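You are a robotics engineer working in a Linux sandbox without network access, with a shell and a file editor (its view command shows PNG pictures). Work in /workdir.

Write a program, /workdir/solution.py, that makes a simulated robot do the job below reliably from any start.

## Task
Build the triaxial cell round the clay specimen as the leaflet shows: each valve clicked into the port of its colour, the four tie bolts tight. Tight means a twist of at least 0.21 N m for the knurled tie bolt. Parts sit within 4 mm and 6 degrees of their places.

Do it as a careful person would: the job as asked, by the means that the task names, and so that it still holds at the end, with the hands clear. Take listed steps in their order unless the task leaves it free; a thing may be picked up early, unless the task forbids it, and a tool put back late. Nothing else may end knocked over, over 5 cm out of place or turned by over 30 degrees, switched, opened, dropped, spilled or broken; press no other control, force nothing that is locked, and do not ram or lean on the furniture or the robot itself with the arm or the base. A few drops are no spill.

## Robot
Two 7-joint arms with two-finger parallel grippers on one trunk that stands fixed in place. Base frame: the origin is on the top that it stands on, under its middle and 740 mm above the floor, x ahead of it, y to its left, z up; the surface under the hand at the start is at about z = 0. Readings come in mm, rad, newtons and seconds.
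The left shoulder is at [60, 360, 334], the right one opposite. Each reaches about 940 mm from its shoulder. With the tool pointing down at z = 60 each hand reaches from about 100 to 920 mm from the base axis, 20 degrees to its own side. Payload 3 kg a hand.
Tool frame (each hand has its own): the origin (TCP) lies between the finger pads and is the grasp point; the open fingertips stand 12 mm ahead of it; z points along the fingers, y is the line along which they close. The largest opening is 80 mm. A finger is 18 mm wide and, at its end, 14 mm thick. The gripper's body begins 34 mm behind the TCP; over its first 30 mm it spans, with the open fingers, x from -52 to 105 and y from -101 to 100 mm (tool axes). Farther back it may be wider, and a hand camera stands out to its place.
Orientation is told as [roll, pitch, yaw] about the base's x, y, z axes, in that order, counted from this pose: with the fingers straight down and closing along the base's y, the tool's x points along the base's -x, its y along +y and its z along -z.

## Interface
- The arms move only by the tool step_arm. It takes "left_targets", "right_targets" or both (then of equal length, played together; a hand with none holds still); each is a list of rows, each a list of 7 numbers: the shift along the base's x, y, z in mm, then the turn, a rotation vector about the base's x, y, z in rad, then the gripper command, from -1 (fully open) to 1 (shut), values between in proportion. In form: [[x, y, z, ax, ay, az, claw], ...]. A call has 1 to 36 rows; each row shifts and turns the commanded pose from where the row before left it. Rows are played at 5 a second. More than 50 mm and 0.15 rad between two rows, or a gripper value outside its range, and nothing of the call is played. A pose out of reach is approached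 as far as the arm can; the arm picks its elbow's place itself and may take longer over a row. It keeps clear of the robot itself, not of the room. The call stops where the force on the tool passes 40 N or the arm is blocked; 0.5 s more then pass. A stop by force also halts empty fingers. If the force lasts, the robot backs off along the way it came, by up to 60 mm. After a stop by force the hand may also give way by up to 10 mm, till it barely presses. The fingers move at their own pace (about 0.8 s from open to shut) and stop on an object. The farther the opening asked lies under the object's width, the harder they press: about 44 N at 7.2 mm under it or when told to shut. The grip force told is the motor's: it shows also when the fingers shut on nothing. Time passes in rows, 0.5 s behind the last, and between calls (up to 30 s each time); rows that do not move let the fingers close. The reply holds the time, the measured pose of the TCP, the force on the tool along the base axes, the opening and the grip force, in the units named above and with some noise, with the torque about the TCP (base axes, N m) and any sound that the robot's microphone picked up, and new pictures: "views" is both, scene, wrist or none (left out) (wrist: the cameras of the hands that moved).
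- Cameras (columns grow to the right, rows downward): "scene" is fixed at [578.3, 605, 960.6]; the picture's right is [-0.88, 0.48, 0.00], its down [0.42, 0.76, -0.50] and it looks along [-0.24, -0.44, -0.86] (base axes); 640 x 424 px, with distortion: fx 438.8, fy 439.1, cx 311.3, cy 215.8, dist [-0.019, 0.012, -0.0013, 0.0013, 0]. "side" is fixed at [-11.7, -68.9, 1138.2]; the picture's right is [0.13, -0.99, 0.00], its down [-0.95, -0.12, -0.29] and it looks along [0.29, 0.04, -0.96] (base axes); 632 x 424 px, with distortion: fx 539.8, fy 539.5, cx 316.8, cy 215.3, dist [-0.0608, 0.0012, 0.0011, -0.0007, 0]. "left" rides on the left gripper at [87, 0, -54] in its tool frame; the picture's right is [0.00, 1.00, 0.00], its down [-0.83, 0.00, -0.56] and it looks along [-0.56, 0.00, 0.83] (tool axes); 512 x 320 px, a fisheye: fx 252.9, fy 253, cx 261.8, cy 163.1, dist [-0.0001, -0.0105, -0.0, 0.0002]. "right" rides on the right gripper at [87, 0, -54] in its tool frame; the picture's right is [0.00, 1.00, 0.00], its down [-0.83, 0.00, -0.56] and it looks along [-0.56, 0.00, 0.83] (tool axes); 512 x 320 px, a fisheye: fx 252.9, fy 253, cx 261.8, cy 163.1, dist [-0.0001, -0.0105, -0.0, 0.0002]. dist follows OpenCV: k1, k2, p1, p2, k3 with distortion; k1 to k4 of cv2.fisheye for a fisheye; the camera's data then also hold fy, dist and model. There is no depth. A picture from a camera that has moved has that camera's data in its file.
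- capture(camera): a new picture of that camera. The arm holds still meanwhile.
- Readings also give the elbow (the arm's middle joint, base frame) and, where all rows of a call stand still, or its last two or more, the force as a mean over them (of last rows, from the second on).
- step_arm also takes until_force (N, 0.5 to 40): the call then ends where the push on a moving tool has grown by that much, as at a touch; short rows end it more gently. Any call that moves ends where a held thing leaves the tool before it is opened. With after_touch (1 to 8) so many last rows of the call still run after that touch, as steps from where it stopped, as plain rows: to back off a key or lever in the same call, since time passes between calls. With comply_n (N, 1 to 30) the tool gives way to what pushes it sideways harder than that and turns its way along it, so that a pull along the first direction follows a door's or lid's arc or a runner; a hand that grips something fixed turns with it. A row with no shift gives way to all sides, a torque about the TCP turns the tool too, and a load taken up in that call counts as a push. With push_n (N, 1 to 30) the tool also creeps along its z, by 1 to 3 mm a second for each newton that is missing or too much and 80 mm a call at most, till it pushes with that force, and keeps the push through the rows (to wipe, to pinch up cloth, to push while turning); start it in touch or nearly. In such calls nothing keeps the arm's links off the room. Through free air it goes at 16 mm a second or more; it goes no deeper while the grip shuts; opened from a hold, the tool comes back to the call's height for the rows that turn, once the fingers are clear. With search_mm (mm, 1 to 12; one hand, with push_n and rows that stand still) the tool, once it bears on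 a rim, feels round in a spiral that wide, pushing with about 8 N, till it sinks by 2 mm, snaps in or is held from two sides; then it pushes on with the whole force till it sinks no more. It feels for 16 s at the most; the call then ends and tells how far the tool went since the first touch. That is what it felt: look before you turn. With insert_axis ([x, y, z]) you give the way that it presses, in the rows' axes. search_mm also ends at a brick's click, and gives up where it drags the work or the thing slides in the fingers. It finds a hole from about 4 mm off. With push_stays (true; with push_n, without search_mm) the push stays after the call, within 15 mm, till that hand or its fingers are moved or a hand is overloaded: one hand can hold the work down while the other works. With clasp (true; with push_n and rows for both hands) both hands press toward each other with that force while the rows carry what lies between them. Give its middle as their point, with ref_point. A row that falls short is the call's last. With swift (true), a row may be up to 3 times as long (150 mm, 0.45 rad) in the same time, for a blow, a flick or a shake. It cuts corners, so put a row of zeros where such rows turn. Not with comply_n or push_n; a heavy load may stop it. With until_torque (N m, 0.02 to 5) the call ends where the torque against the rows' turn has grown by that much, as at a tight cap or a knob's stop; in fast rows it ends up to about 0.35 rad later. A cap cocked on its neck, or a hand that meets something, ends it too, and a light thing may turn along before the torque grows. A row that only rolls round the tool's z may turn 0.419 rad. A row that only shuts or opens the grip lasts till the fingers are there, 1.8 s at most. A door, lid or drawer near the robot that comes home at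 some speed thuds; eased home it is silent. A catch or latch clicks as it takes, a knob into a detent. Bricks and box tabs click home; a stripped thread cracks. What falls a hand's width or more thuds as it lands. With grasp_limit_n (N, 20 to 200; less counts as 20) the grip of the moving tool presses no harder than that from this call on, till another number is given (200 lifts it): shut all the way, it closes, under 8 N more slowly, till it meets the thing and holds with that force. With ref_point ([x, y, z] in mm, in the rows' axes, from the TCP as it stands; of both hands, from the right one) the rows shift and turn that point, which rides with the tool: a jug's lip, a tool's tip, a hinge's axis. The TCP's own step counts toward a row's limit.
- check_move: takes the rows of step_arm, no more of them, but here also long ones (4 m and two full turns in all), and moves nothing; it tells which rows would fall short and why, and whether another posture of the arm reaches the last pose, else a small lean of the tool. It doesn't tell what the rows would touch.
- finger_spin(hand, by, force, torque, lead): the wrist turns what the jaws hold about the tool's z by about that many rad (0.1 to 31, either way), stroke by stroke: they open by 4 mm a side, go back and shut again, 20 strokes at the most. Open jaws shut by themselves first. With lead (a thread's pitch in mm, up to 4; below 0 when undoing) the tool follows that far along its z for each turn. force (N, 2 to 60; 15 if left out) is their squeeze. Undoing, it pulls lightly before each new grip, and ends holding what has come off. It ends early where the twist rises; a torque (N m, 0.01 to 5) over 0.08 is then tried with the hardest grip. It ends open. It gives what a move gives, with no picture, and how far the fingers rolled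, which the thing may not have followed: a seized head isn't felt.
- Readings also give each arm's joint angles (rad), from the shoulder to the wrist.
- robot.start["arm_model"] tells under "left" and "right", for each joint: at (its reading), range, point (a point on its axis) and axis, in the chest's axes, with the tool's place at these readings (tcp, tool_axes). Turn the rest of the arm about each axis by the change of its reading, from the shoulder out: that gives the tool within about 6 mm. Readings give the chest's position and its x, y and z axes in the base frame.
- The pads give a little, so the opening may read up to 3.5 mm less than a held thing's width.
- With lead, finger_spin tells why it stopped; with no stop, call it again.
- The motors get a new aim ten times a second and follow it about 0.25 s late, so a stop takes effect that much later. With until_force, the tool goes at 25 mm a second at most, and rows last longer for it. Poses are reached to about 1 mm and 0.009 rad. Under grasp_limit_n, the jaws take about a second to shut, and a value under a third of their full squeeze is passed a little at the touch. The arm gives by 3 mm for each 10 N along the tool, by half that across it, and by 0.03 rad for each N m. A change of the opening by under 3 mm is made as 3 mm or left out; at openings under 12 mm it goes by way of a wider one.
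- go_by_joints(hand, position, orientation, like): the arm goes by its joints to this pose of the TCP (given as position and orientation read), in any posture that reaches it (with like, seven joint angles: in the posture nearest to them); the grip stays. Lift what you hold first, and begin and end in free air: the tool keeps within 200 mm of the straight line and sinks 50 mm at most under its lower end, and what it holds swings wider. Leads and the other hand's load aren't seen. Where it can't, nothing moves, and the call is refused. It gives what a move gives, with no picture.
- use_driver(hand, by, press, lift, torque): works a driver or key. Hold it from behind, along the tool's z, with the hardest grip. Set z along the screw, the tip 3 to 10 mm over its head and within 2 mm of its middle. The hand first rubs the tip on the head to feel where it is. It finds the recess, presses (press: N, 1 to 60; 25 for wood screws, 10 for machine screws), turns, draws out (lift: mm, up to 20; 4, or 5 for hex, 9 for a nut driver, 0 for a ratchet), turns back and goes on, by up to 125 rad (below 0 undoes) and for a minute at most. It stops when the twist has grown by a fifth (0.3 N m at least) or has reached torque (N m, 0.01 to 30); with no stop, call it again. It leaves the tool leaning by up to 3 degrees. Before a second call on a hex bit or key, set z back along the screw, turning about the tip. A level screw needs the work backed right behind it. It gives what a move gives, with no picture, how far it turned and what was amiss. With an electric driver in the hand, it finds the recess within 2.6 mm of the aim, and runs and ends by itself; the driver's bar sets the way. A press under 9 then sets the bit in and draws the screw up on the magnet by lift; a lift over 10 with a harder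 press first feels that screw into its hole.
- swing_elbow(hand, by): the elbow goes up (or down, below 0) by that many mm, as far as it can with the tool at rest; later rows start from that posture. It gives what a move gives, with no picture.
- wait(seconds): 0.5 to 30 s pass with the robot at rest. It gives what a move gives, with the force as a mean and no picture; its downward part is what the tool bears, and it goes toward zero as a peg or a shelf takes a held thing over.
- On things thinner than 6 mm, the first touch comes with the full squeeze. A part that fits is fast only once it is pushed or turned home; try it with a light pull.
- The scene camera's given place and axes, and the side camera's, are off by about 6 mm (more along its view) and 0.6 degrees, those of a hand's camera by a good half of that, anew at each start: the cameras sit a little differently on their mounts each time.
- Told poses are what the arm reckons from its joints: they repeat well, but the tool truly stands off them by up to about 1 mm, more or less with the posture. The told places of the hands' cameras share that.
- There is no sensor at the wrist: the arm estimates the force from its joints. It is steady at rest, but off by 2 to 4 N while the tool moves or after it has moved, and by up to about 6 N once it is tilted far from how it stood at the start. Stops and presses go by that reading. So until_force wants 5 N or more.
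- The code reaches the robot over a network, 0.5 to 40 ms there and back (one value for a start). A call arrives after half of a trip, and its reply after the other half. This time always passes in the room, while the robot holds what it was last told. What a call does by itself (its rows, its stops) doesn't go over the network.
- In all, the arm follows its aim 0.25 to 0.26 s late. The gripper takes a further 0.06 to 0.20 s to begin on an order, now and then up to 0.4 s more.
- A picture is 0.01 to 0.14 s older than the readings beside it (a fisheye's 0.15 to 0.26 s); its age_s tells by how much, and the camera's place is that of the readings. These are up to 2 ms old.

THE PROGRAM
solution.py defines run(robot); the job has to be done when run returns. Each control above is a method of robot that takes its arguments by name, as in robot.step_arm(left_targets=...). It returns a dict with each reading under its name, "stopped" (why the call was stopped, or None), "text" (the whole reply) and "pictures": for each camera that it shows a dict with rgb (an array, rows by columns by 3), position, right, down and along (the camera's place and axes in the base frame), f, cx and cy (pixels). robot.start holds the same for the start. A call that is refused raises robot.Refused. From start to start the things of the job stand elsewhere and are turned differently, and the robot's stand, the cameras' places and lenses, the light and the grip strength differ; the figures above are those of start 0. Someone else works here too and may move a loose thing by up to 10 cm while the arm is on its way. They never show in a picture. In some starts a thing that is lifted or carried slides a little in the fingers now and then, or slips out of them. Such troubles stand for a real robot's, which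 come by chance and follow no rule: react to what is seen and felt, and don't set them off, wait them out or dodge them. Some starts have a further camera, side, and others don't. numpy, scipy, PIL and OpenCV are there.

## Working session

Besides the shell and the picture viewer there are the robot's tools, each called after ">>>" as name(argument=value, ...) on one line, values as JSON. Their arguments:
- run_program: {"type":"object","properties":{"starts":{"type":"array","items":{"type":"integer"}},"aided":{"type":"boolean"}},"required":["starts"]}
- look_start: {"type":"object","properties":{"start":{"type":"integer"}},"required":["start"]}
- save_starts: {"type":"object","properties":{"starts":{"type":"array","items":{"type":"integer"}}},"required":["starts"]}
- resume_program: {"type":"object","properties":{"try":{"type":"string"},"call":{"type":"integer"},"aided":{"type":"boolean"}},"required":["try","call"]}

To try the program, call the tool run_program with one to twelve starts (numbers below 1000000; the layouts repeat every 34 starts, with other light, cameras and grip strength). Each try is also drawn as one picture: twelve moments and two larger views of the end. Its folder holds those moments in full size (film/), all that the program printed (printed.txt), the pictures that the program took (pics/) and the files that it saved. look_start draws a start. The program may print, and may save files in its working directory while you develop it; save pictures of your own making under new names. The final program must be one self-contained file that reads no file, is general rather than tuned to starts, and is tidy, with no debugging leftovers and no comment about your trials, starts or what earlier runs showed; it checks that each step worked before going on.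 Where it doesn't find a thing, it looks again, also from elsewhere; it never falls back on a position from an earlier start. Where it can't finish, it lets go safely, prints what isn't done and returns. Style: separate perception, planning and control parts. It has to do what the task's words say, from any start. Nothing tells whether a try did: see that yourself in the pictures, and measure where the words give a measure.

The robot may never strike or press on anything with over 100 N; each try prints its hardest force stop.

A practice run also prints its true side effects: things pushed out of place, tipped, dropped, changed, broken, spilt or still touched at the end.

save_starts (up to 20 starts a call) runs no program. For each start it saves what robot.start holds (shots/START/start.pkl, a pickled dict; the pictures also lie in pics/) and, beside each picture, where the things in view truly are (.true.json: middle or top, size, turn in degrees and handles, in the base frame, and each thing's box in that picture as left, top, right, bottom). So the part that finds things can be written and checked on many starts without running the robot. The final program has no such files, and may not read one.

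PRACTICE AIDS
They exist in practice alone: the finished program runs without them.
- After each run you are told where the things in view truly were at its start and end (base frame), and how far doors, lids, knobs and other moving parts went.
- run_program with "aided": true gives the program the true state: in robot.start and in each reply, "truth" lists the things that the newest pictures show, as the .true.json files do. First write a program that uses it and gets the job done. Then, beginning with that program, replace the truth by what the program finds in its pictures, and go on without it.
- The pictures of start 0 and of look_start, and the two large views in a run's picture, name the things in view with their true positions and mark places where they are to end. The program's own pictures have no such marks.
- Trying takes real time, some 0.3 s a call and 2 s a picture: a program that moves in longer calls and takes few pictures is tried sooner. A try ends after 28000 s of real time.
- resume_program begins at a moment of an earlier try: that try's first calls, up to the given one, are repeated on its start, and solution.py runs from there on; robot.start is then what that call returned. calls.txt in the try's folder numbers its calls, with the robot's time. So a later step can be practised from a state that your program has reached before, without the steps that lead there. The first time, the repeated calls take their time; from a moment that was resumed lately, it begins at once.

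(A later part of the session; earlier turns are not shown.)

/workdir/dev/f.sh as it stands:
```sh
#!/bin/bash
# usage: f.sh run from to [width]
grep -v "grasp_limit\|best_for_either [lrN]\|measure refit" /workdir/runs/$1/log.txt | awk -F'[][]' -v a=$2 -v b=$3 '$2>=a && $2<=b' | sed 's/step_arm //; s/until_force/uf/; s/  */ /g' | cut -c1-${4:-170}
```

```bash
cd /workdir && dev/f.sh 057_start5 1860 1952 190; echo; dev/f.sh 057_start1 300 436 150 | grep -v "around\|lower\|uf"; dev/f.sh 057_start1 455 470 150; dev/f.sh 057_start1 815 836 150; cat src/d4_stock.py | sed -n '/def resting_as/,$p'
```

```text
[1861.6] draw_tight angle 0.04 z 11.7 [([384.0, 74.0, 107.0], -130.0), ([374.0, -13.0, 107.0], -75.0)]
[1861.6] == fit_piston piston
[1875.6] around piston #113 q0.62 n70 moved [ 0.2 -0.2 0. ] err [-1.1 -0.8 -0.5] tilt 0.0/0
[1875.6] reach_for piston grasps left cost 5.1 own 2.4 park -0.5 able ['left', 'right']
[1879.6] {'uf': 9} L p=[237.3, -355.3, 113.0] F=[0.5, 0.1, 0.1] Tz=-0.31 w=28.2 g=0.1 
[1884.1] {} L p=[236.4, -354.5, 171.7] F=[0.5, 1.0, -0.5] Tz=-0.29 w=0.0 g=25.4 @ 4 (left hand): the held thing left the tool; the commanded pose is now the measured one
[1884.1] >> Trouble: the left hand was stopped: stopped in row 4 (left hand): the held thing left the tool; the commanded pose is now the measured one.
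[1884.1] == recover
[1888.2] == seek piston
[1909.6] around piston #114 q0.68 n108 moved [ 0.3 -3.2 0. ] err [ 44.1 197.4 -36. ] tilt 90.0/0
[1909.6] find piston [ 286.5 -213.9 28. ] err [ 44.1 197.4 -36. ] tilt 90.0/0
[1942.4] around piston #117 q0.47 n116 moved [0. 0. 0.] err [165.2 -18.7 -8. ] tilt 90.0/0
[1942.4] find piston [ 345.91 -377.61 56. ] err [165.2 -18.7 -8. ] tilt 90.0/0
[1942.4] == fit_piston piston
[1942.4] >> Trouble: no hand has room at the piston.
[1942.4] == recover
[1950.9] == fit_piston piston
[1950.9] >> Trouble: no hand has room at the piston.
[1950.9] == recover

[ 301.1] reach_for valve yellow pinches left cost 2.4 own 1.8 park -0.5 able ['left', 'right']
[ 309.9] == set_aside
[ 309.9] laying_plan left cost 0.2 at [143.16 -90.83 13.63]
[ 312.1] go_by_joints {} L p=[142.7, -91.7, 74.4] F=[0.9, -1.0, -1.5] Tz=-0.02 w=0.0 g=21.8 stopped (left hand): the held thing left the tool; the com
[ 312.1] >> Trouble: the left arm was stopped on its way: stopped (left hand): the held thing left the tool; the commanded pose is now the measured on
[ 312.1] == recover
[ 315.2] == seek valve yellow
[ 340.9] find valve yellow [56.5 2.57 7.21] err [-0.8 0.2 0.3] tilt 85.0/84
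[ 357.3] find valve yellow [56.47 2.3 7.21] err [-0.4 0.5 0.3] tilt 85.0/84
[ 357.3] == fit_valve valve yellow
[ 357.3] == shove valve yellow
[ 381.6] reach_for valve yellow shoves left cost 12.7 own 11.7 park -0.5 able ['left', 'right']
[ 390.9] == seek valve yellow
[ 414.9] find valve yellow [53.47 -2.86 7.21] err [-0.5 0.5 0.3] tilt 85.0/85
[ 432.2] find valve yellow [ 70.21 -36.04 47. ] err [ 7.2 -11. 14.5] tilt 180.0/85
[ 432.2] >> Trouble: no hand has room at the valve yellow.
[ 432.2] == recover
[ 435.1] == fit_valve valve yellow
[ 435.1] >> Trouble: no hand has room at the valve yellow.
[ 435.1] == recover
[ 460.3] around valve blue #48 q0.80 n107 moved [1.4 1.6 0. ] err [ 0.7 -0.1 0.3] tilt 85.0/85
[ 460.3] reach_for valve blue pinches right cost 7.6 own 6.1 park -1.9 able ['left', 'right']
[ 463.9] {'uf': 9} R p=[179.2, 294.6, 16.6] F=[0.8, -0.6, 0.2] Tz=-0.29 w=41.9 g=0.0 
[ 466.3] == set_aside
[ 466.3] laying_plan right cost 0.3 at [241.1 214.35 28.53]
[ 467.9] go_by_joints {} R p=[179.6, 294.5, 76.0] F=[-0.1, 1.0, -2.2] Tz=-0.52 w=0.0 g=24.9 stopped (right hand): the held thing left the tool; the co
[ 467.9] >> Trouble: the right arm was stopped on its way: stopped (right hand): the held thing left the tool; the commanded pose is now the measured 
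[ 467.9] == recover
[ 818.4] held valve green #74 q0.80 n81 moved [-0.32 -0.07 -0.25 0.02 1.07 -0. ] err [-0.5 0.2 -0.4] tilt 1.1/1 before err [ 0.1 -0.3 -0.7] tilt 0.1/1
[ 818.4] around base #74 q0.85 n396 moved [ 0.3 -0.7 0. ] err [-0. 0.1 -0. ] tilt 0.0/0 yaw -0.0
[ 822.0] held valve green #75 q0.86 n81 moved [ 0.21 -0.16 -0.1 0.04 0.35 -0.01] err [-0.4 -0.2 0.2] tilt 0.4/2 before err [-0.6 -0.2 0.2] tilt 0.5/2
[ 822.0] around base #75 q0.89 n360 moved [ 0. -0.1 0. ] err [ 0. 0. -0.] tilt 0.0/0 yaw -0.1
[ 826.2] {'uf': 6.0} R p=[430.4, 114.8, 63.4] F=[-0.9, -0.8, 2.7] Tz=-0.16 w=18.7 g=32.0 
[ 826.2] lower short 1.1 end off [-0. -0.2 1.1] end [429.8 115.7 19.3]
[ 826.2] dab in at [-0.01 -0.21 0. ]
[ 831.2] {} R p=[430.8, 115.3, 55.0] F=[-1.9, -3.5, 12.1] Tz=-0.19 w=18.7 g=32.5 heard: snap
[ 831.2] press True R p=[430.8, 115.3, 55.0] F=[-1.9, -3.5, 12.1] Tz=-0.19 w=18.7 g=32.5 short -1.1
[ 834.3] == fit_valve valve yellow
[ 834.3] >> Trouble: no hand has room at the valve yellow.
[ 834.3] == recover
def resting_as(name, pose):
    """The way of resting that is most like that pose, at its height."""
    rest = nearest_rest(name, pose)
    return rest._replace(pose=Pose(vec(rest.pose.p[:2], pose.p[2]), rest.pose.R))


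def hiding_places(name, things, centre, reach):
    """Trials for a part that may have fallen over, and may lie on top of a flat thing."""
    rests = look_of(name).rests
    trials = [(rest, centre, reach) for rest in rests]
    loose = [rest for rest in rests if rest.pose.axis[2] < 0.8 or rest.pose.p[2] == 0]
    for flat in FLAT_THINGS:
        if flat in things and flat != name and norm((things[flat].p - centre)[:2]) < np.max(reach) + 120:
            top = SHAPES[flat][0].at(things[flat])
            extent = np.abs(top.pose.R) @ top.half
            trials += [(rest._replace(pose=rest.pose.shifted((top.pose.p + extent) * EZ)), top.pose.p, extent[:2])
                       for rest in loose]
    return trials


def find(views, name, things, trials, ruled_out=()):
    """Searches the pictures for a part by trials (rest, centre, reach); returns its pose or None."""
    look = look_of(name)
    taken = [*ruled_out, *(pose.p for other, pose in things.items() if other != name and look_of(other) is look)]
    best, most = None, look.least
    for rest, middle, extent in trials:
        for score, pose in search(views, rest, middle, extent, count=4):
            if score + 1 > 2 * most and all(norm(pose.p - p) > 15 for p in taken):
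                fit = measure(views, name, pose)
                merit = (score + fit.quality * min(fit.seen / 40, 1)) / 2
                if merit > most:
                    best, most = fit.pose, merit
    return best and measure_around(views, name, best).pose


def right_way_up(views, name, pose):
    """Tells by the hole in one face of a short part whether it stands upright or on its head; returns that pose."""
    (radius, on_top), size = STUBBY[name], TURNED[name][0][2]
    top = pose(size / 2 * EZ) + size / 2 * EZ
    shows = clue_values(views, edge_clue([(radius, 0)], spacing=3), top[None], np.eye(3)[None])[0] > 0.4
    return Pose(top - size * EZ) if shows == on_top else Pose(top, turn(EY * np.pi))


def settled(name, pose):
    """The rest on the table that a part comes to when it is let go at that pose."""
    rest = nearest_rest(name, pose).pose
    middle = SHAPES[kind_of(name)][0].pose.p
    yaw = bearing(pose.axis) if abs(rest.axis[2]) < 0.8 else pose.yaw - rest.yaw
    turned = Pose.flat([0, 0, 0], yaw) * rest
    return turned.shifted((pose(middle) - turned(middle)) * [1, 1, 0])


def take_stock(views):
    """The poses of all things that the pictures of the table show."""
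    things = {}
    for name in STOCK:
        pose = find(views, name, things, [(look_of(name).rests[0], TABLE_MIDDLE, TABLE_REACH)])
        if pose:
            things[name] = pose
            views = [view.behind(solids_of({name: pose})) for view in views]
    bolts = [things[name].p for name in BOLTS if name in things]
    if "bolt rack" in things and bolts:
        holes = things["bolt rack"](RACK_HOLES)
        things["piston"] = LOOKS["piston"].rests[0].pose.shifted(holes[cdist(holes, bolts).min(1).argmax()])
    return things
```

```bash
cd /workdir && sed -n 66,357p src/g_moves.py
```

```text
FINGERTIP = 12.0


def from_above(cost, tool, lift=HOVER, note=None):
    return Option(cost, [tool, tool.shifted(lift * EZ)], note)


def tip_depth(tool):
    """How far below the TCP the fingertips' lowest corner is."""
    return FINGERTIP * abs(tool.axis[2]) + 9 * abs(tool.R[2, 0])


def off_the_table(tool, level=0.0):
    """The pose drawn back along the fingers until their tips clear the table, or another level."""
    return tool.shifted(max(level + tip_depth(tool) + 1.5 - tool.p[2], 0) * tool.axis / tool.axis[2])


def grasps(name, pose):
    """The ways to grasp a part, whether it stands, lies or stands on its head."""
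    kind, upness = kind_of(name), pose.axis[2]
    if upness > 0.8:
        in_cell = kind == "bolt" and pose.p[2] > DECK / 2
        return upright_grasps(pose, GRIPS[kind], 190 if in_cell else HOVER + 15)
    if kind in STUBBY:
        return tipping_grasps(kind, pose)
    if kind not in LOW_GRIPS:
        return []
    if upness < -0.8:
        return upright_grasps(pose, LOW_GRIPS[kind]._replace(height=LOW_GRIPS[kind].height - 4))
    return lying_grasps(kind, pose, bearing(pose.axis), LOW_GRIPS[kind])


def lying_grasps(kind, pose, yaw, low_grip):
    options = []
    for shift, askew, tilt in itertools.product(ROD_SHIFTS.get(kind, (0,)), (0, 0.2, -0.2), (0, 0.15, -0.15, 0.3, -0.3)):
        grip = low_grip._replace(height=low_grip.height + shift)
        tool = off_the_table(Pose.tool(pose(grip.height * EZ) + 5 * EZ, yaw + askew, tilt))
        options.append(from_above(abs(shift) / 20 + 5 * abs(askew) + 10 * abs(tilt), tool, note=grip))
    return options


def righting_tilt(held):
    """The tilt in which a hand on the table holds its load most nearly upright."""
    return np.clip(np.arctan2(held.axis[0], -held.axis[2]), *LOW_TILTS)


def tipping_grasps(kind, pose):
    """Grasps of a short part, best of all those from which it can be turned farthest towards upright."""
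    grip = GRIPS[kind]._replace(height=TURNED[kind][0][2] / 2, use="shift")
    level = lowest_point(solids_of({kind: pose}))
    yaws = YAWS if pose.axis[2] < -0.8 else bearing(pose.axis) + vec(0, np.pi)
    options = []
    for yaw, tilt in itertools.product(yaws, np.linspace(*LOW_TILTS, 8)):
        tool = off_the_table(backed_off(Pose.tool(middle_of(kind, pose), yaw, tilt), 4), level)
        gain = abs(righting_tilt(tool.inverse() * pose) - tilt)
        options.append(from_above(8 * (np.ptp(LOW_TILTS) - gain), tool, note=grip))
    return options


def upright_grasps(pose, grip, lift=HOVER + 15):
    tilts = np.arange(-5, 6) * 0.15
    lean = turn_onto(EZ, pose.axis * np.sign(pose.axis[2]))
    options = []
    for yaw, tilt, offset in itertools.product(YAWS, tilts[np.abs(tilts) < grip.lean + 0.01], sorted({grip.offset, -grip.offset})):
        R = lean @ Pose.tool(pose.p, yaw, tilt).R
        tool = off_the_table(Pose(pose(grip.height * EZ) + offset * R[:, 1], R))
        options.append(from_above(8 * abs(tilt), tool, lift, grip))
    return options


def footprint(name, pose):
    """Points round a turned part as it is seen from above."""
    sections = TURNED[kind_of(name)]
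    if abs(pose.axis[2]) > 0.8:
        return pose.p + circle(max(sections)[0], 0, 48)
    rim = [np.linspace([0, -r, z], [0, r, z], 21) for r, *ends in sections for z in ends]
    rim += [np.linspace([0, s * r, a], [0, s * r, b], 21) for r, a, b in sections for s in (1, -1)]
    return np.vstack(rim) @ [np.zeros(3), np.cross(EZ, pose.axis), pose.axis] + pose.p


def middle_of(name, pose):
    return pose(TURNED[kind_of(name)][-1][2] / 2 * EZ)


def pinches(name, pose):
    """Any grasps of a part that will do for taking it out of a tight corner."""
    kind, options = kind_of(name), grasps(name, pose)
    if kind == "valve" and abs(pose.axis[2]) < 0.8:
        options += lying_pinches(name, pose)
    elif kind in LOW_GRIPS and abs(pose.axis[2]) < 0.8:
        options += lying_grasps(kind, pose, bearing(-pose.axis), LOW_GRIPS[kind]._replace(use="shift"))
    elif kind in ("stone", "specimen", *STUBBY) and pose.axis[2] > 0.8:
        touched = pose((TURNED[kind][0][2] - (12 if kind == "specimen" else 3.5)) * EZ)
        for yaw, tilt in itertools.product(YAWS, (-0.3, -0.45, -0.6, -0.75, 0.7, 0.85, 1.0)):
            tool = off_the_table(backed_off(Pose.tool(touched, yaw, tilt), 6))
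            options.append(from_above(6 * abs(tilt), tool, HOVER, GRIPS[kind]._replace(use="shift")))
    return options


def lying_pinches(name, pose):
    """Grasps from side to side or from end to end, wherever the pads find faces that lie opposite each other."""
    rim, centre = footprint(name, pose), middle_of(name, pose)
    options = []
    for askew in FINE_YAWS:
        yaw = bearing(pose.axis) + askew
        ahead, aside = heading(yaw), heading(yaw + np.pi / 2)
        x, y = (rim - centre) @ ahead, (rim - centre) @ aside
        for middle in np.arange(x.min() + 2, x.max(), 2.0):
            pad, swept = np.abs(x - middle) < 8, np.abs(x - middle) < 11
            low, high = y[swept].min(), y[swept].max()
            first, second = x[pad & (y < y[pad].min() + 0.6)], x[pad & (y > y[pad].max() - 0.6)]
            skew = max(first.min() - second.max(), second.min() - first.max(), 0) / np.ptp(y[pad])
            if (skew < 0.35 and np.ptp(y[pad]) > 40) or (abs(wrap(askew, np.pi)) < 0.55 and np.ptp(y[pad]) > 14):
                point = centre + middle * ahead + (low + high) / 2 * aside
                opening = 6 * np.ceil((high - low + 5) / 6)
                grip = Grip(dot(point - pose.p, pose.axis), 0, opening, 30, None, opening + 3, use="shift")
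                cost = 5 * abs(wrap(askew, np.pi / 2)) + abs(middle - 2.5 * np.cos(askew)) / 8
                options += [from_above(cost + 6 * abs(tilt), off_the_table(Pose.tool(point, yaw, tilt)), HOVER, grip)
                            for tilt in (0, 0.3, -0.3, -0.47, 0.7, 0.85)]
    return options


def tightness(room, spots, radius):
    """How hard it would be to grasp a low part of that radius at each of some spots on the table."""
    tilts = (0.0, *LOW_TILTS)
    carried = np.vstack([room.chain.hand, finger_spheres(2 * radius + 12)])
    R = np.array([Pose.tool(EZ, yaw, tilt).R for yaw in YAWS[::2] for tilt in tilts])
    cost = np.minimum(crowding(ease(room.tool_gaps(spots[:, None] + 16 * EZ, R, carried), carried[:, 3])), 20)
    return np.sort(cost + 6 * np.abs(np.tile(tilts, len(R) // 3)))[:, :6].mean(1)


def finger_placings(name, pose, opening):
    """Tool poses in which a face of one finger stands beside a low part, each with its cost and the way it faces."""
    centre = middle_of(name, pose) * [1, 1, 0]
    rim = footprint(name, pose) - centre
    for facing, side, tilt in itertools.product(range(len(FINE_YAWS)), (1, -1), np.arange(-4, 7) * 0.14):
        way, along = heading(FINE_YAWS[facing] + vec(0, np.pi / 2))
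        x, y = rim @ along, rim @ way
        tool = backed_off(Pose.tool(centre, bearing(side * along), tilt), 8)
        for off, face, height in itertools.product(np.ptp(x) * vec(0, 0.25, -0.25), (opening / 2, -opening / 2 - 14),
                                                   (7, 13 if kind_of(name) == "valve" else 19)):
            shift = off * along + (y[np.abs(x - off) < 13].min() - 3 + face) * way + height * EZ
            yield abs(off) / 5 + 3 * abs(tilt) + height / 12, facing, off_the_table(tool.shifted(shift))


def shoves(room, name, pose, count=1200):
    """Ways to push a low part along the table with one finger of the open hand, to where there is more room."""
    if kind_of(name) not in ("valve", *STUBBY) or pose.p[2] > 25:
        return []
    grip, distances = Grip(0, 0, 80, 0, None, 80), vec(30, 50, 75)
    carried = np.vstack([room.chain.hand, finger_spheres(grip.opening)])
    shifts = (heading(FINE_YAWS)[:, None] * distances[:, None]).reshape(-1, 3)
    ends = middle_of(name, pose) * [1, 1, 0] + shifts
    free = np.minimum.accumulate(room.gaps(ends + 12 * EZ, 14, room.solids + room.own).reshape(-1, 3), 1).ravel() > 0
    outcome = np.where(free, tightness(room, ends, 12) + norm(shifts) / 60, np.inf)
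    placings = list(finger_placings(name, pose, grip.opening))
    p, R = map(np.array, zip(*((tool.p, tool.R) for *_, tool in placings)))
    crowded = crowding(ease(room.tool_gaps(p, R, carried), carried[:, 3]))
    options = []
    for k in np.argsort(crowded + [cost for cost, *_ in placings])[:min(count, np.isfinite(crowded).sum())]:
        cost, facing, start = placings[k]
        skews = angle_between(shifts, heading(FINE_YAWS[facing]))
        tried = np.flatnonzero(skews < 0.4)
        costs = cost + outcome[tried] + 3 * skews[tried]
        costs[ease(room.tool_gaps(start.p + shifts[tried], start.R, carried), carried[:, 3]) < 3] = np.inf
        if np.isfinite(costs.min()):
            end = start.shifted(shifts[tried[costs.argmin()]])
            options.append(Option(costs.min(), [end.shifted(HOVER * EZ), end, start, start.shifted(HOVER * EZ)], grip))
    return options


def lowest_point(solids):
    return min(s.pose.p[2] - np.abs(s.pose.R[2]) @ s.half - s.rounding * norm(s.pose.R[2, :2]) for s in solids)


def open_spots(room, near, count=10):
    """Points on the table with room round them for a part and a hand, the most open and nearest first."""
    spots = grid(np.arange(120, 501, 20), np.arange(-440, 441, 20), 0)
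    gaps = room.tool_gaps(spots, np.eye(3), np.array([[0, 0, 10, 10], [0, 0, 70, 45], [0, 0, 150, 80.0]]))
    cost = np.maximum(vec(50, 25, 40) - gaps, 0).sum(-1) / 8 + norm((spots - near)[:, :2]) / 120
    for _ in range(count):
        spot = spots[cost.argmin()]
        cost[norm(spots - spot) < 70] = np.inf
        yield spot


def laying_options(room, spot, name, held):
    """Ways to put a held part down on a spot of the table: upright, if it can stand and the hand can turn it so."""
    stands = kind_of(name) not in LOW_GRIPS or kind_of(name) == "specimen" and held.axis[2] < -0.7
    load, options = load_spheres(name, held), []
    for yaw in YAWS:
        tool = Pose.tool(spot, yaw, righting_tilt(held) if stands else 0.0)
        solids = solids_of({name: tool * held})
        lift = max(0.5 - lowest_point(solids), tip_depth(tool) + 1.5)
        tool = tool.shifted(vec((spot - solids[0].pose.p)[:2], lift))
        clear = room.tool_gaps(tool.p, tool.R, load).min()
        if clear > 8:
            options.append(from_above(max(35 - clear, 0) / 5, tool))
    return options


def closed_on(tool, pose, grip):
    """Where a part lies in the tool frame once the jaws have shut on it and squared it."""
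    held = tool.inverse() * pose
    point = held(grip.height * EZ)
    squared = turn_onto(held.axis, EY * np.sign(held.axis[1]) if abs(held.axis[1]) > 0.7 else unit(held.axis * [1, 0, 1]))
    point[1] = np.sign(point[1]) * grip.offset
    return Pose(point - squared @ held.axis * grip.height, squared @ held.R)


def aligned(tool, held, point, axis=EZ, square_to=None):
    """The pose near that tool pose which sets a held part on a point and along an axis.

    With square_to, its sides also come parallel to that yaw.
    """
    R = turn_onto(tool.R @ held.axis, axis) @ tool.R
    if square_to is not None:
        R = turn(EZ * wrap(square_to - bearing(R @ held.R[:, 0]), np.pi / 2)) @ R
    return Pose(point - R @ held.p, R)


def screwed(tool, angle):
    """The poses that an upright tool goes through as it turns clockwise by an angle, the last one first."""
    return [tool.nudged(vec(0, 0, 0, 0, 0, -share * angle)) for share in ((1, 2 / 3, 1 / 3, 0) if angle else (0,))]


def setting_options(held, point, lift, square_to=None, twist=0.0):
    """Ways to set a held part on a point from above, and to turn it there by twist."""
    tools = [aligned(Pose.tool(point, yaw), held, point, EZ, square_to) for yaw in (YAWS if square_to is None else YAWS[::6])]
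    return [Option(0, screwed(tool, twist) + [tool.shifted(lift * EZ)], None) for tool in tools]


def backed_off(tool, by=HOVER):
    return tool.shifted(-by * tool.axis)


def offering_options(held, height, side):
    """Ways for a hand on that side to hold a part out, top first, to the other hand."""
    options = []
    best_slope = np.clip(0.8 - 0.5 * np.arctan2(held.axis[2], -held.axis[0]), 0, 0.9)
    for x, y, z, yaw, slope in itertools.product((330, 250, 410), (0, -80, 80), (300, 380, 460), (0, 0.5, -0.5), (0, -0.3)):
        tool = Pose.tool([x, y, z], yaw - side * np.pi / 2, -best_slope - slope)
        axis = tool.R @ -EX
        tool = aligned(tool, held, tool.p - height * axis, axis)
        cost = abs(x - 330) / 150 + abs(y) / 150 + (z - 300) / 60 + abs(yaw) + abs(slope)
        options.append(Option(cost, [tool, backed_off(tool)], None))
    return options


def taking_options(giver, part, grip):
    """Grasps, from its top, of a part that another tool holds low."""
    closing = unit(giver.R[:, 1] - part.axis * dot(giver.R[:, 1], part.axis))
    options = []
    for y, tilt in itertools.product((closing, -closing), (0, 0.2, -0.2, 0.4, -0.4)):
        tool = Pose(part(grip.height * EZ), turn(tilt * y) @ np.array([np.cross(y, -part.axis), y, -part.axis]).T)
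        options.append(Option(3 - 3 * dot(tool.R[:, 0], giver.axis) + 15 * abs(tilt), [tool, backed_off(tool)], grip))
    return options


def axes_at(tool, held):
    """Directions across the jaws, along their closing and up the load, as rows."""
    up = tool.R @ held.axis
    return np.array([np.cross(tool.R[:, 1], up), tool.R[:, 1], up])


def swung(pose, pivot, point, by):
    """The pose turned about a pivot, so that a point which rides with it is shifted by that much."""
    R = turn_onto(point - pivot, point + by - pivot)
    return Pose(pivot + R @ (pose.p - pivot), R @ pose.R)


def likeliest_spot(misses, spread, catch=1.0):
    """Where to try next for a hole that lies within spread (x, y) of nought and was missed at those spots."""
    spots = grid(*np.outer(spread, np.linspace(-4, 4, 33)), 0)[:, :2]
    belief = np.exp(-norm(spots / spread) ** 1.5)
    for miss in misses:
        belief *= 0.03 + ramp(norm(spots - miss), 0.6 * catch, 1.4 * catch)
    return spots[(ramp(cdist(spots, spots), 1.4 * catch, 0.6 * catch) @ belief).argmax()]


Stroke = namedtuple("Stroke", "angle opening")


def winding_options(head, angles):
    """Ways to come down on a bolt's head and to turn it by strokes."""
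    options = []
    for yaw, angle in itertools.product(YAWS[::2], angles):
        way = screwed(Pose.tool(head, yaw), angle) + [Pose.tool(head + 45 * EZ, yaw)]
        options.append(Option(1.5 * (max(angles) - angle), way, Stroke(angle, GRIPS["bolt"].release)))
    return options
```

```bash
cd /workdir && sed -n 1,167p src/d2_looks.py; sed -n '1,/def resting_as/p' src/d4_stock.py
```

```text
# ============================================================================
# Perception: what the parts look like
# ============================================================================

def outline(x, y, z):
    corners = [vec(x[i], y[j], z) for i, j in ((0, 0), (1, 0), (1, 1), (0, 1))]
    return list(zip(corners, corners[1:] + corners[:1]))


def box_edges(solid):
    (x, y, z) = np.array([solid.pose.p - solid.half, solid.pose.p + solid.half]).T
    return outline(x, y, z[0]) + outline(x, y, z[1])


def grid(x, y, z):
    return np.array(list(itertools.product(*map(np.atleast_1d, (x, y, z)))), float)


def trace(rims, lines, spacing):
    """Points along level circles (radius, centre) and straight lines, with their directions."""
    points, tangents = [np.zeros((0, 3))], [np.zeros((0, 3))]
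    for radius, centre in rims:
        spokes = circle(1, 0, int(np.clip(2 * np.pi * radius / spacing, 10, 120)))
        points.append(radius * spokes + (centre if np.ndim(centre) else centre * EZ))
        tangents.append(np.cross(EZ, spokes))
    for a, b in lines:
        a, b = vec(a), vec(b)
        count = int(np.clip(norm(b - a) / spacing, 3, 50))
        points.append(np.linspace(a, b, count + 2)[1:-1])
        tangents.append(np.tile(unit(b - a), (count, 1)))
    return np.vstack(points), np.vstack(tangents)


# A way for a part to lie, turned by up to swing either way, and the clues that give it away.
# A clue is (paint, points) that have that paint, ("not " + paint, points), or
# ("edge", points, directions).  The search goes through them in their order.
Rest = namedtuple("Rest", "pose swing clues")


class Look:
    """A part's edges, for measuring its pose, and its rests, the usual one first, for searching."""

    def __init__(self, rests, rims=(), walls=(), lines=(), least=0.55):
        self.rests, self.rims, self.walls, self.lines, self.least = rests, list(rims), walls, list(lines), least

    def edges(self, eye, spacing):
        """Edge points and directions as seen from a point in the part's frame."""
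        lines = list(self.lines)
        for radius, bottom, top in self.walls:
            if norm(eye[:2]) > 1.5 * radius:
                for side in (1, -1):
                    foot = radius * heading(bearing(eye) + side * np.arccos(radius / norm(eye[:2])))
                    lines.append((foot + bottom * EZ, foot + top * EZ))
        return trace(self.rims, lines, spacing)


def edge_clue(rims=(), lines=(), spacing=8):
    return ("edge", *trace(rims, lines, spacing))


def upright(clues, height=0.0, swing=0.0):
    return Rest(Pose(height * EZ), swing, clues)


def on_its_side(kind, clues=(), slope=0.0):
    sections = TURNED[kind]
    radius, bottom, top = sections[-1]
    sides = [(vec(0, s * r, a), vec(0, s * r, b)) for r, a, b in sections for s in (1, -1)]
    edges = edge_clue(lines=sides + [(vec(0, -radius, top), vec(0, radius, top))], spacing=max(top / 12, 4))
    R = turn(EY * (np.pi / 2 - slope))
    return Rest(Pose(radius * EZ - bottom * R[2, 2] * EZ - top / 2 * R[0, 2] * EX, R), np.pi, [*clues, edges])


def on_its_head(kind, clues=()):
    radius, bottom, top = TURNED[kind][-1]
    return Rest(Pose(top * EZ, turn(EY * np.pi)), 0.0, [*clues, edge_clue([(radius, bottom)], spacing=4)])


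def painted(paint, radius, bottom, top):
    """Clues to a section of a round part that lies on its side."""
    along = np.linspace(bottom, top, 5)[[2, 1, 3]]
    return [(paint, grid(0, (0, -0.6 * radius, 0.6 * radius), along)),
            ("not " + paint, np.vstack([grid(0, (-radius - 7, radius + 7), along[1:]), grid(0, (-6, 6), top + 7)]))]


def valve_look(colour):
    head, beside = painted(colour, *TURNED["valve"][-1])
    body = ("yellow", grid(0, (-4, 4), (16, 22, 28)))
    lying = on_its_side("valve", [head, body, (beside[0], np.vstack([beside[1], grid(0, 0, (2, 6))]))], np.radians(5))
    upended = on_its_head("valve", [(colour, circle(8.5, 36, 8)), ("yellow", circle(6, 13, 6)), (beside[0], circle(22, 40, 8))])
    return Look([lying, upended], [(8, 47), (9.8, 45), (9.8, 32), (8, 11.8), (2.5, 0)], [(4, 3, 12), (8, 12, 32), (9.8, 32, 45)])


def block_look(kind, holes, patches):
    edges = box_edges(SHAPES[kind][0])
    return Look([upright([("wood", patches), edge_clue(lines=edges[4:], spacing=15)], swing=np.pi / 2)], holes, lines=edges)


def leaflet_look():
    sides = [LEAFLET_FACE([a, b]) for a, b in outline((0, 297), (-210, 210), 0)]
    margin = LEAFLET_FACE(np.vstack([grid(8, (0, -100, 100), 0), grid((12, 90), (-203, 203), 0)]))
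    beside = np.vstack([grid(-14, (0, -100, 100, -200, 200), 0), LEAFLET_FACE(grid((12, 60), (-230, 230), 0))])
    clues = [("paper", margin), ("not paper", beside), edge_clue(lines=sides[3:], spacing=25),
             edge_clue(lines=sides[::2], spacing=20)]
    return Look([upright(clues, swing=0.6)], lines=sides, least=0.45)


def base_look():
    deck = box_edges(SHAPES["base"][0])
    discs = [(13.7, p + 0.6 * EZ) for p in PORTS]
    holes = [(4.1, p + DECK * EZ) for p in BOLT_HOLES]
    clues = [(colour, p + circle(10, 0, 6)) for colour, p in zip(COLOURS, PORTS)]
    clues += [edge_clue(discs + holes), edge_clue(lines=deck[4:], spacing=15)]
    return Look([upright(clues, swing=np.pi)], discs + holes + [(4.2, p + 0.5 * EZ) for p in PORTS], lines=deck)


def plate_look():
    face = box_edges(SHAPES["plate"][0])[4:]
    holes = [(4.6, p + PLATE_FACE * EZ) for p in BOLT_HOLES]
    clues = [("blue", circle(38, PLATE_FACE, 8)), ("not blue", circle(8, 40, 4)),
             edge_clue(lines=face, spacing=12), edge_clue(holes + [(16, 46)])]
    return Look([upright(clues, swing=np.pi)], holes + [(16, 46), (7.1, 46), (16, PLATE_FACE)], [(16, PLATE_FACE, 46)], face)


def make_looks():
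    ring = [("red", circle(43, 3, 16)), ("not red", circle(31, 3, 8)), edge_clue([(46.5, 3), (39.5, 3)])]
    stone = [("cream", circle(12, 6, 6)), ("not cream", circle(28, 6, 8)), edge_clue([(19, 6.4)], spacing=5)]
    specimen = [("brown", circle(12, 70, 6)), ("brown", circle(12, 8, 6)), edge_clue([(19, 76)], spacing=5)]
    cap = [edge_clue([(19, 21)], spacing=6), edge_clue([(8.85, 21)], spacing=4), ("grey", circle(13, 21, 6))]
    chamber = [edge_clue([(46, z)], spacing=12) for z in (115.7, 25, 140)]
    bolt = [("yellow", circle(8, 185, 6)), edge_clue([(14, 191)], spacing=4)]
    streaks = [edge_clue(lines=[(vec(0, y, 0), vec(0, y, 115)) for y in ys], spacing=s) for ys, s in (((0,), 12), ((-3, 3), 5))]
    piston = [*streaks, ("not edgy", grid(0, (-3, 0, 3), (-7, -11, 122, 126))), ("not wood", grid(0, (-4, 4), (10, 57, 105)))]
    anvil = [("dark", circle(7, 16, 6)), ("not dark", circle(28, 11, 8))]
    return {
        "base": base_look(),
        "plate": plate_look(),
        "leaflet": leaflet_look(),
        "tray": block_look("tray", [], grid((0, -10, 115, -115), (40, -40), 8)),
        "valve stand": block_look("valve stand", [(4.8, p) for p in grid((-57, -19, 19, 57), 0, 22)],
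                                  grid((0, -78, 78), (13, -13), 22)),
        "bolt rack": block_look("bolt rack", [], grid((0, -115, 115, 60, -60), (20, -20), 50)),
        **{f"valve {colour}": valve_look(colour) for colour in COLOURS},
        "ring": Look([upright(ring, 17), upright(ring)], [(46.5, 4.7), (39.9, 4.7)]),
        "stone": Look([upright(stone, 17), upright(stone)], [(19, 6.4), (19, 0)]),
        "specimen": Look([upright(specimen), on_its_side("specimen", painted("brown", 19, 0, 76))],
                         [(19, 76), (19, 0)], [(19, 0, 76)]),
        "cap": Look([upright(cap), on_its_head("cap", cap[2:]), on_its_side("cap")],
                    [(19, 21), (8.85, 21), (19, 0)], [(19, 0, 21)]),
        "chamber": Look([upright(chamber)], [(46, z) for z in (0, 25, 35.5, 105.7, 115.7, 140)], [(46, 0, 140)], least=0.4),
        "bolt": Look([upright(bolt, 6), on_its_side("bolt", painted("yellow", 13, 174, 191), 0.06)],
                     [(13.55, 191), (13.55, 177), (7.9, 168)], [(13.55, 177, 191), (3.9, 0, 167)]),
        "piston": Look([upright([edge_clue([(5.5, 114.5)], spacing=2)], 6), on_its_side("piston", piston)],
                       [(4.5, 115), (6, 113.5)], [(6, 3, 113)]),
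        "anvil": Look([upright(anvil + [edge_clue([(12.5, 20)], spacing=4)]), on_its_head("anvil", anvil),
                       on_its_side("anvil", painted("dark", 13, 0, 22))],
                      [(13, 0), (13, 19.5), (10.5, 22)], [(13, 0, 19.5)]),
    }


LOOKS = make_looks()


def look_of(name):
    return LOOKS.get(name) or LOOKS.get(kind_of(name))


# Larger things come first, so that what they cover is not taken for a smaller one.
STOCK = ["leaflet", "base", "plate", "tray", "bolt rack", "valve stand", "ring", "stone 1", "stone 2", "specimen",
         *BOLTS, *VALVES, "chamber", "anvil", "cap"]
FLAT_THINGS = ["base", "plate", "tray", "valve stand", "bolt rack"]
TABLE_MIDDLE, TABLE_REACH = vec(330, 0, 0), (390, 700)


def nearest_rest(name, pose):
    """The way of resting that is most like that pose."""
    return min(look_of(name).rests[::-1], key=lambda rest: abs(rest.pose.axis[2] - pose.axis[2]))


def resting_as(name, pose):
```

```bash
cd /workdir && sed -n 1,149p src/d3_find.py; cat dev/off2.py
```

```text
# ============================================================================
# Perception: searching and measuring
# ============================================================================

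def clue_values(views, clue, p, R):
    """How well a clue holds, from 0 to 1, for a part at positions p and rotations R."""
    name, points = clue[:2]
    places = points @ np.swapaxes(R, -1, -2) + p[:, None]
    middles = places.mean(1)
    worth = np.array([v.sees(middles) / norm(middles - v.camera.p) ** 7 for v in views])
    worth = worth / (worth.max(0) + 1e-40) if len(views) > 1 else np.ones((1, len(p)))
    total, weight = np.zeros(places.shape[:2]), np.full(places.shape[:2], 1e-3)
    for view, share in zip(views, worth):
        use = np.flatnonzero(share > 0.12)
        pixels = view.pixels(places[use])
        if name == "edge":
            dx, dy = np.moveaxis(unit(view.pixels(places[use] + clue[2] @ np.swapaxes(R[use], -1, -2)) - pixels), -1, 0)
            value = dot(view.sample(view.layer("grain"), pixels), np.stack([dy * dy - dx * dx, -2 * dx * dy], -1))
        else:
            value = view.sample(view.layer(name.split()[-1]), pixels)
            value = 1 - value if name.startswith("not") else value
        seen = view.sees(places[use], pixels) * share[use, None]
        total[use] += value * seen
        weight[use] += seen
    counted = weight > 0.01
    return (total / weight).sum(1) / np.maximum(counted.sum(1), 0.6 * len(points))


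def best_of(scores, count):
    """The indices of the best scores, with no leaning among those that are much alike."""
    return np.argsort(np.random.default_rng(0).uniform(0, 0.01, len(scores)) - scores)[:count]


def search(views, rest, centre, reach, count=3):
    """The likeliest poses of a part that rests so within reach (x, y) of centre, with their scores."""
    step = np.clip(1.7 * min(v.mm_per_pixel(centre) for v in views), 1.5, 3.0)
    p = grid(*(np.arange(c - r, c + r, step) for c, r in zip(centre, np.broadcast_to(reach, 2))), 0)
    R = np.broadcast_to(rest.pose.R, (len(p), 3, 3))
    if rest.swing:
        paint, points = rest.clues[0][:2]
        anchor = rest.pose(points[0] if paint != "edge" else points[len(points) // 4])
        paint = "edgy" if paint == "edge" else paint
        spots = p[clue_values(views, (paint, anchor[None] * EZ), p, np.broadcast_to(np.eye(3), R.shape)) > 0.4]
        spots = spots[::len(spots) // 12000 + 1]
        size = max(norm(rest.pose(clue[1]) - anchor).max() for clue in rest.clues)
        yaws = turn(np.outer(np.arange(-rest.swing, rest.swing, np.clip(1.5 * step / size, 0.04, 0.15)), EZ))
        p = (spots[:, None] + yaws @ (rest.pose.p - anchor * vec(1, 1, 0))).reshape(-1, 3)
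        R = np.tile(yaws @ rest.pose.R, (len(spots), 1, 1))
    else:
        p = p + rest.pose.p
    score = np.zeros(len(p))
    for clue, keep in zip(rest.clues, [20000, 8000] + [4000] * len(rest.clues)):
        for first in range(0, len(p), 20000):
            part = slice(first, first + 20000)
            score[part] += clue_values(views, clue, p[part], R[part]) / len(rest.clues)
        best = best_of(score, keep)
        p, R, score = p[best], R[best], score[best]
    found, best = [], np.argsort(-score)
    p, R, score = p[best], R[best], score[best]
    while len(p) and len(found) < count:
        found.append((score[0], Pose(p[0], R[0])))
        apart = norm(p - p[0]) > 12
        p, R, score = p[apart], R[apart], score[apart]
    return found


Matches = namedtuple("Matches", "view points normals pixels strength")
Measure = namedtuple("Measure", "pose quality seen")


def match_edges(view, name, pose, reach):
    """The picture's edges that lie within reach pixels of the part's visible edges."""
    eye = pose.inverse()(view.camera.p)
    points, tangents = look_of(name).edges(eye, 3 * view.mm_per_pixel(pose.p))
    places = pose(points)
    pixels = view.pixels(places)
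    along = view.pixels(pose(points + tangents)) - pixels
    normals = unit(along)[:, ::-1] * [1, -1]
    shown = view.sees(places, pixels + 2 * normals) & view.sees(places, pixels - 2 * normals)
    for solid in opaque(name):
        shown &= solid.first_hit(eye, points - eye, -0.5) > 1
    points, pixels, normals, along = points[shown], pixels[shown], normals[shown], unit(along[shown])
    offsets = np.arange(-reach - 1, reach + 1.1, 0.5)
    lines = pixels[:, None] + offsets[:, None] * normals[:, None]
    profile = sum(view.sample(view.layer("contrast"), lines + k * along[:, None]) for k in (-1, 0, 1)) / 3
    slope = norm(profile[:, 2:] - profile[:, :-2])
    before, at, after = slope[:, :-2], slope[:, 1:-1], slope[:, 2:]
    peaks = ((at >= before) & (at > after)) * np.sqrt(at) * np.exp(-(offsets[2:-2] / reach) ** 2)
    row, best = np.arange(len(points)), peaks.argmax(1)
    before, at, after = before[row, best], at[row, best], after[row, best]
    shift = offsets[2:-2][best] + np.clip(0.25 * (after - before) / (2 * at - before - after + 1e-9), -0.25, 0.25)
    strength = ramp(at, 0.008, 0.04) * (peaks[row, best] > 0)
    return Matches(view, points, normals, pixels + shift[:, None] * normals, strength)


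def misfit(matches, pose, camera=None):
    return dot(matches.view.pixels(pose(matches.points), camera) - matches.pixels, matches.normals)


def solve(residuals, strength, start, spread, scale):
    """Robust least squares for unknowns that are thought to lie within spread of nought."""
    x, free = start.copy(), np.flatnonzero(spread)
    for _ in range(4):
        r = residuals(x)
        J = np.stack([(residuals(x + 1e-4 * np.eye(len(x))[k]) - r) / 1e-4 for k in free], -1)
        weight = strength / (1 + (r / scale) ** 2) ** 2
        prior = 1 / spread[free] ** 2
        x[free] -= np.linalg.solve(J.T @ (J * weight[:, None]) + np.diag(prior), J.T @ (weight * r) + prior * x[free])
    return x


ON_TABLE = vec(20, 20, 0, 0, 0, 0.3)


def measure(views, name, guess, spread=ON_TABLE, frame=None, reach=4.0):
    """Fits a part's edges to the pictures.

    spread tells how far it may have shifted along and turned about the axes of frame.
    The quality is the share of its visible edges that the pictures bear out.
    """
    frame = frame or Pose(guess.p)
    held = frame.inverse() * guess

    def posed(x):
        return frame * Pose(x[:3], turn(x[3:])) * held

    x = np.zeros(6)
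    for window in [w for w in (9.0, 6.0, 4.0, 3.0, 2.0, 1.5) if w <= reach]:
        found = [match_edges(v, name, posed(x), window) for v in views]
        strength = np.concatenate([m.strength for m in found])
        if len(strength) < 8:
            return Measure(guess, 0.0, len(strength))
        x = solve(lambda x: np.concatenate([misfit(m, posed(x)) for m in found]), strength, x, spread, window / 2)
    off = np.concatenate([misfit(m, posed(x)) for m in found])
    return Measure(posed(x), np.mean(strength * ramp(np.abs(off), 1.4, 0.7)), len(off))


def measure_around(views, name, guess):
    """Measures a part that rests on the table, from several starts round the guess if need be."""
    best = measure(views, name, guess, reach=6)
    for shift in np.vstack([circle(4, 0, 6), circle(8, 0, 8)]):
        if best.quality > 0.65:
            break
        fit = measure(views, name, guess.shifted(shift), reach=6)
        if fit.quality > best.quality + 0.08:
            best = fit
    return best


from off import *
def P(t): return Pose(*t)
class Run:
    def __init__(s,pat):
        s.d=d=sorted(glob.glob('/workdir/runs/'+pat))[-1]
        s.S=pickle.load(open(d+'/shots.pkl','rb')); s.st=pickle.load(open(d+'/start.pkl','rb')); e=pickle.load(open(d+'/end.pkl','rb'))
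        s.things={n:P(t) for n,t in e['things'].items()}
        s.chains={h:Chain(s.st,h) for h in('left','right')}; s.eyes={h:Eye() for h in s.chains}
        for x in s.S: s.eyes[x['cam']].note(s.tool(x),x['pic'])
        for h,y in s.eyes.items(): y.correction=P(e['eyes'][h][:2]); y.white=e['eyes'][h][2]; y.calibrated=True
        s.fixed=MAST+robot_solids(s.chains['left'])+robot_solids(s.chains['right'])
    def tool(s,x,h=None):
        z=x['state']; h=h or x['cam']; return Pose(z[h+'_position'],Rotation.from_euler('xyz',z[h+'_orientation']).as_matrix()@TOOL_DOWN)
    def view(s,i):
        x=s.S[i]; h=x['cam']; z=x['state']; v=View(x['pic'],s.eyes[h],z[h+'_width'],arm_spheres(s.chains,z,h)).behind(s.fixed)
        v.truth=x['truth']; v.things={n:P(t) for n,t in x['things'].items()}; v.loads={h:(l[0],Pose(l[1],l[2])) for h,l in x['loads'].items()}; v.hand=h; v.i=i; return v
    def truth(s,idx):
        T={}
        for i in idx:
            for t in s.S[i]['truth'] or []: T[(t['name'],tuple(t['centre']))]=t
        return list(T.values())
```

```bash
cd /workdir && grep -n "MAST" -A4 src/f_plan.py | head -30; grep "valve yellow" runs/057_start1/log.txt | grep around | tail -6 | cut -c1-140; dev/f.sh 057_start1 381 392 200; cd dev; python3 sheet.py 057_start1 "[38,39,40,41,45,46]" 3 1
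```

```text
35:MAST = [Solid.cylinder(46, 0, 85), Solid.block((-118, 74), (-30, 30), (80, 110)),
36-        Solid.cylinder(21, 0, 1000).at(Pose([-4, 0, 100], turn(-EY * 0.212)))]
37-
38-
39-class Room:
--
48:        self.solids = solids + MAST + robot_solids(other)
49-        self.other = np.vstack([other_spheres, beads(other.shoulder * [1, 1, 0.2], other.shoulder, 56, 1.2)])
50-        self.other[self.other[:, 3] > 40, 3] += self.LINK_MARGIN
51-        self.feet = [keep_out(chain), keep_out(other)]
52-
[ 301.1]    around valve yellow #34 q0.74 n137 moved [-0.6 -0.5  0. ] err [ 0.5 -0.3  0.3] tilt 85.0/85
[ 340.9]    around valve yellow #35 q0.77 n145 moved [0.1 0.  0. ] err [-0.8  0.2  0.3] tilt 85.0/84
[ 357.3]    around valve yellow #38 q0.78 n161 moved [-0.2 -0.2  0. ] err [-0.4  0.5  0.3] tilt 85.0/84
[ 381.6]    around valve yellow #41 q0.86 n37 moved [-0.3  2.   0. ] err [-1.8  1.3  0.3] tilt 85.0/84
[ 414.9]    around valve yellow #42 q0.76 n111 moved [-0. -0.  0.] err [-0.5  0.5  0.3] tilt 85.0/85
[ 432.2]    around valve yellow #45 q0.65 n74 moved [ 0.1 -0.1  0. ] err [  7.2 -11.   14.5] tilt 180.0/85
[ 381.6] around valve yellow #41 q0.86 n37 moved [-0.3 2. 0. ] err [-1.8 1.3 0.3] tilt 85.0/84
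[ 381.6] reach_for valve yellow shoves left cost 12.7 own 11.7 park -0.5 able ['left', 'right']
[ 386.1] {'uf': 9} L p=[114.0, 45.0, 18.1] F=[2.3, 1.3, -0.3] Tz=0.1 w=79.6 g=0.0 
[ 389.6] {'uf': 12} L p=[113.2, -29.8, 18.0] F=[1.8, 1.0, -2.7] Tz=-0.02 w=79.6 g=0.0 
[ 390.9] == seek valve yellow
```

View /workdir/tmp/sheet.jpg

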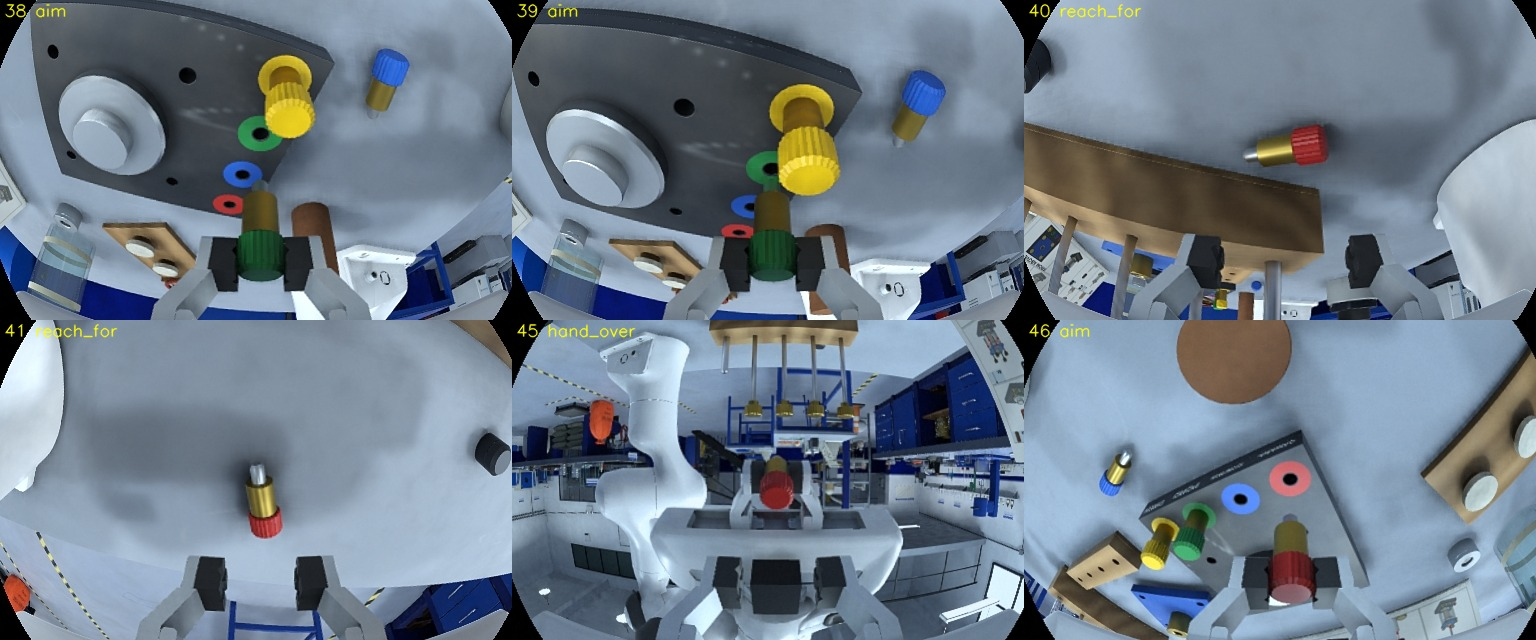

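```bash
cd /workdir/dev; cat sheet.py; sed -i "s/glob.glob(\(.*\)+'\*')/glob.glob(\1)/" sheet.py; python3 sheet.py 057_start1 "[38,39,41,45,46,47]" 3 1
```

```text
import sys,pickle,numpy as np,cv2,glob
def lastrun(pat='*'): return sorted(glob.glob('/workdir/runs/'+pat))[-1]
def sheet(ims,cols=3,path='/workdir/tmp/sheet.jpg',sc=1.0,tags=None):
    out=[]
    H=max(i.shape[0] for i in ims); W=max(i.shape[1] for i in ims)
    for k,im in enumerate(ims):
        b=np.zeros((H,W,3),np.uint8); b[:im.shape[0],:im.shape[1]]=im if im.ndim==3 else im[...,None]
        b=cv2.resize(b,None,fx=sc,fy=sc,interpolation=cv2.INTER_CUBIC if sc>1 else cv2.INTER_AREA)
        if tags: cv2.putText(b,str(tags[k]),(4,16),0,0.55,(0,255,255),1,cv2.LINE_AA)
        out.append(b)
    while len(out)%cols: out.append(np.zeros_like(out[0]))
    cv2.imwrite(path,np.vstack([np.hstack(out[i:i+cols]) for i in range(0,len(out),cols)]),[1,92])
if __name__=='__main__':
    S=pickle.load(open(lastrun(sys.argv[1]+'*')+'/shots.pkl','rb'))
    idx=eval(sys.argv[2]) if len(sys.argv)>2 else range(len(S))
    sheet([S[i]['pic']['rgb'][:,:,::-1] for i in idx],int(sys.argv[3]) if len(sys.argv)>3 else 3,sc=float(sys.argv[4]) if len(sys.argv)>4 else 1,tags=[f"{i} {S[i]['tag']}" for i in idx])
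def planeview(p,c,ex,ey,half,sc=5,grid=10):
    from geo import project
    g=np.arange(-half,half,1/sc); U,V=np.meshgrid(g,-g)
    P=np.asarray(c,float)+U[...,None]*np.asarray(ex,float)+V[...,None]*np.asarray(ey,float); uv=project(p,P).astype(np.float32)
    im=cv2.remap(np.ascontiguousarray(p['rgb'][:,:,::-1]),uv[...,0],uv[...,1],cv2.INTER_CUBIC)
    if grid:
        for a in np.arange(-(half//grid)*grid,half,grid):
            for b in np.arange(-(half//grid)*grid,half,grid):
                cv2.circle(im,(int(round((a+half)*sc)),int(round((half-b)*sc))),2 if (a==0 or b==0) else 1,(255,0,255),-1)
    return im
def circles(p,c,spec,sc=4,half=70,axis=(0,0,1)):
    from geo import project
    axis=np.array(axis,float); e1=np.cross(axis,[0.3,0.2,0.1] if abs(axis[2])>.9 else [0,0,1]); e1/=np.linalg.norm(e1); e2=np.cross(axis,e1)
    u0=project(p,np.array(c,float)+axis*np.mean([z for r,z in spec]))
    M=np.array([[sc,0,sc*(half-u0[0])],[0,sc,sc*(half-u0[1])]])
    im=cv2.warpAffine(np.ascontiguousarray(p['rgb'][:,:,::-1]),M,(2*half*sc,2*half*sc),flags=cv2.INTER_CUBIC)
    t=np.linspace(0,2*np.pi,48,endpoint=False)
    for r,z in spec:
        for u in project(p,np.array(c,float)+axis*z+r*(np.cos(t)[:,None]*e1+np.sin(t)[:,None]*e2)):
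            q=M@[*u,1]; cv2.circle(im,(int(q[0]*16),int(q[1]*16)),14,(255,0,255),-1,cv2.LINE_AA,4)
    return im
```

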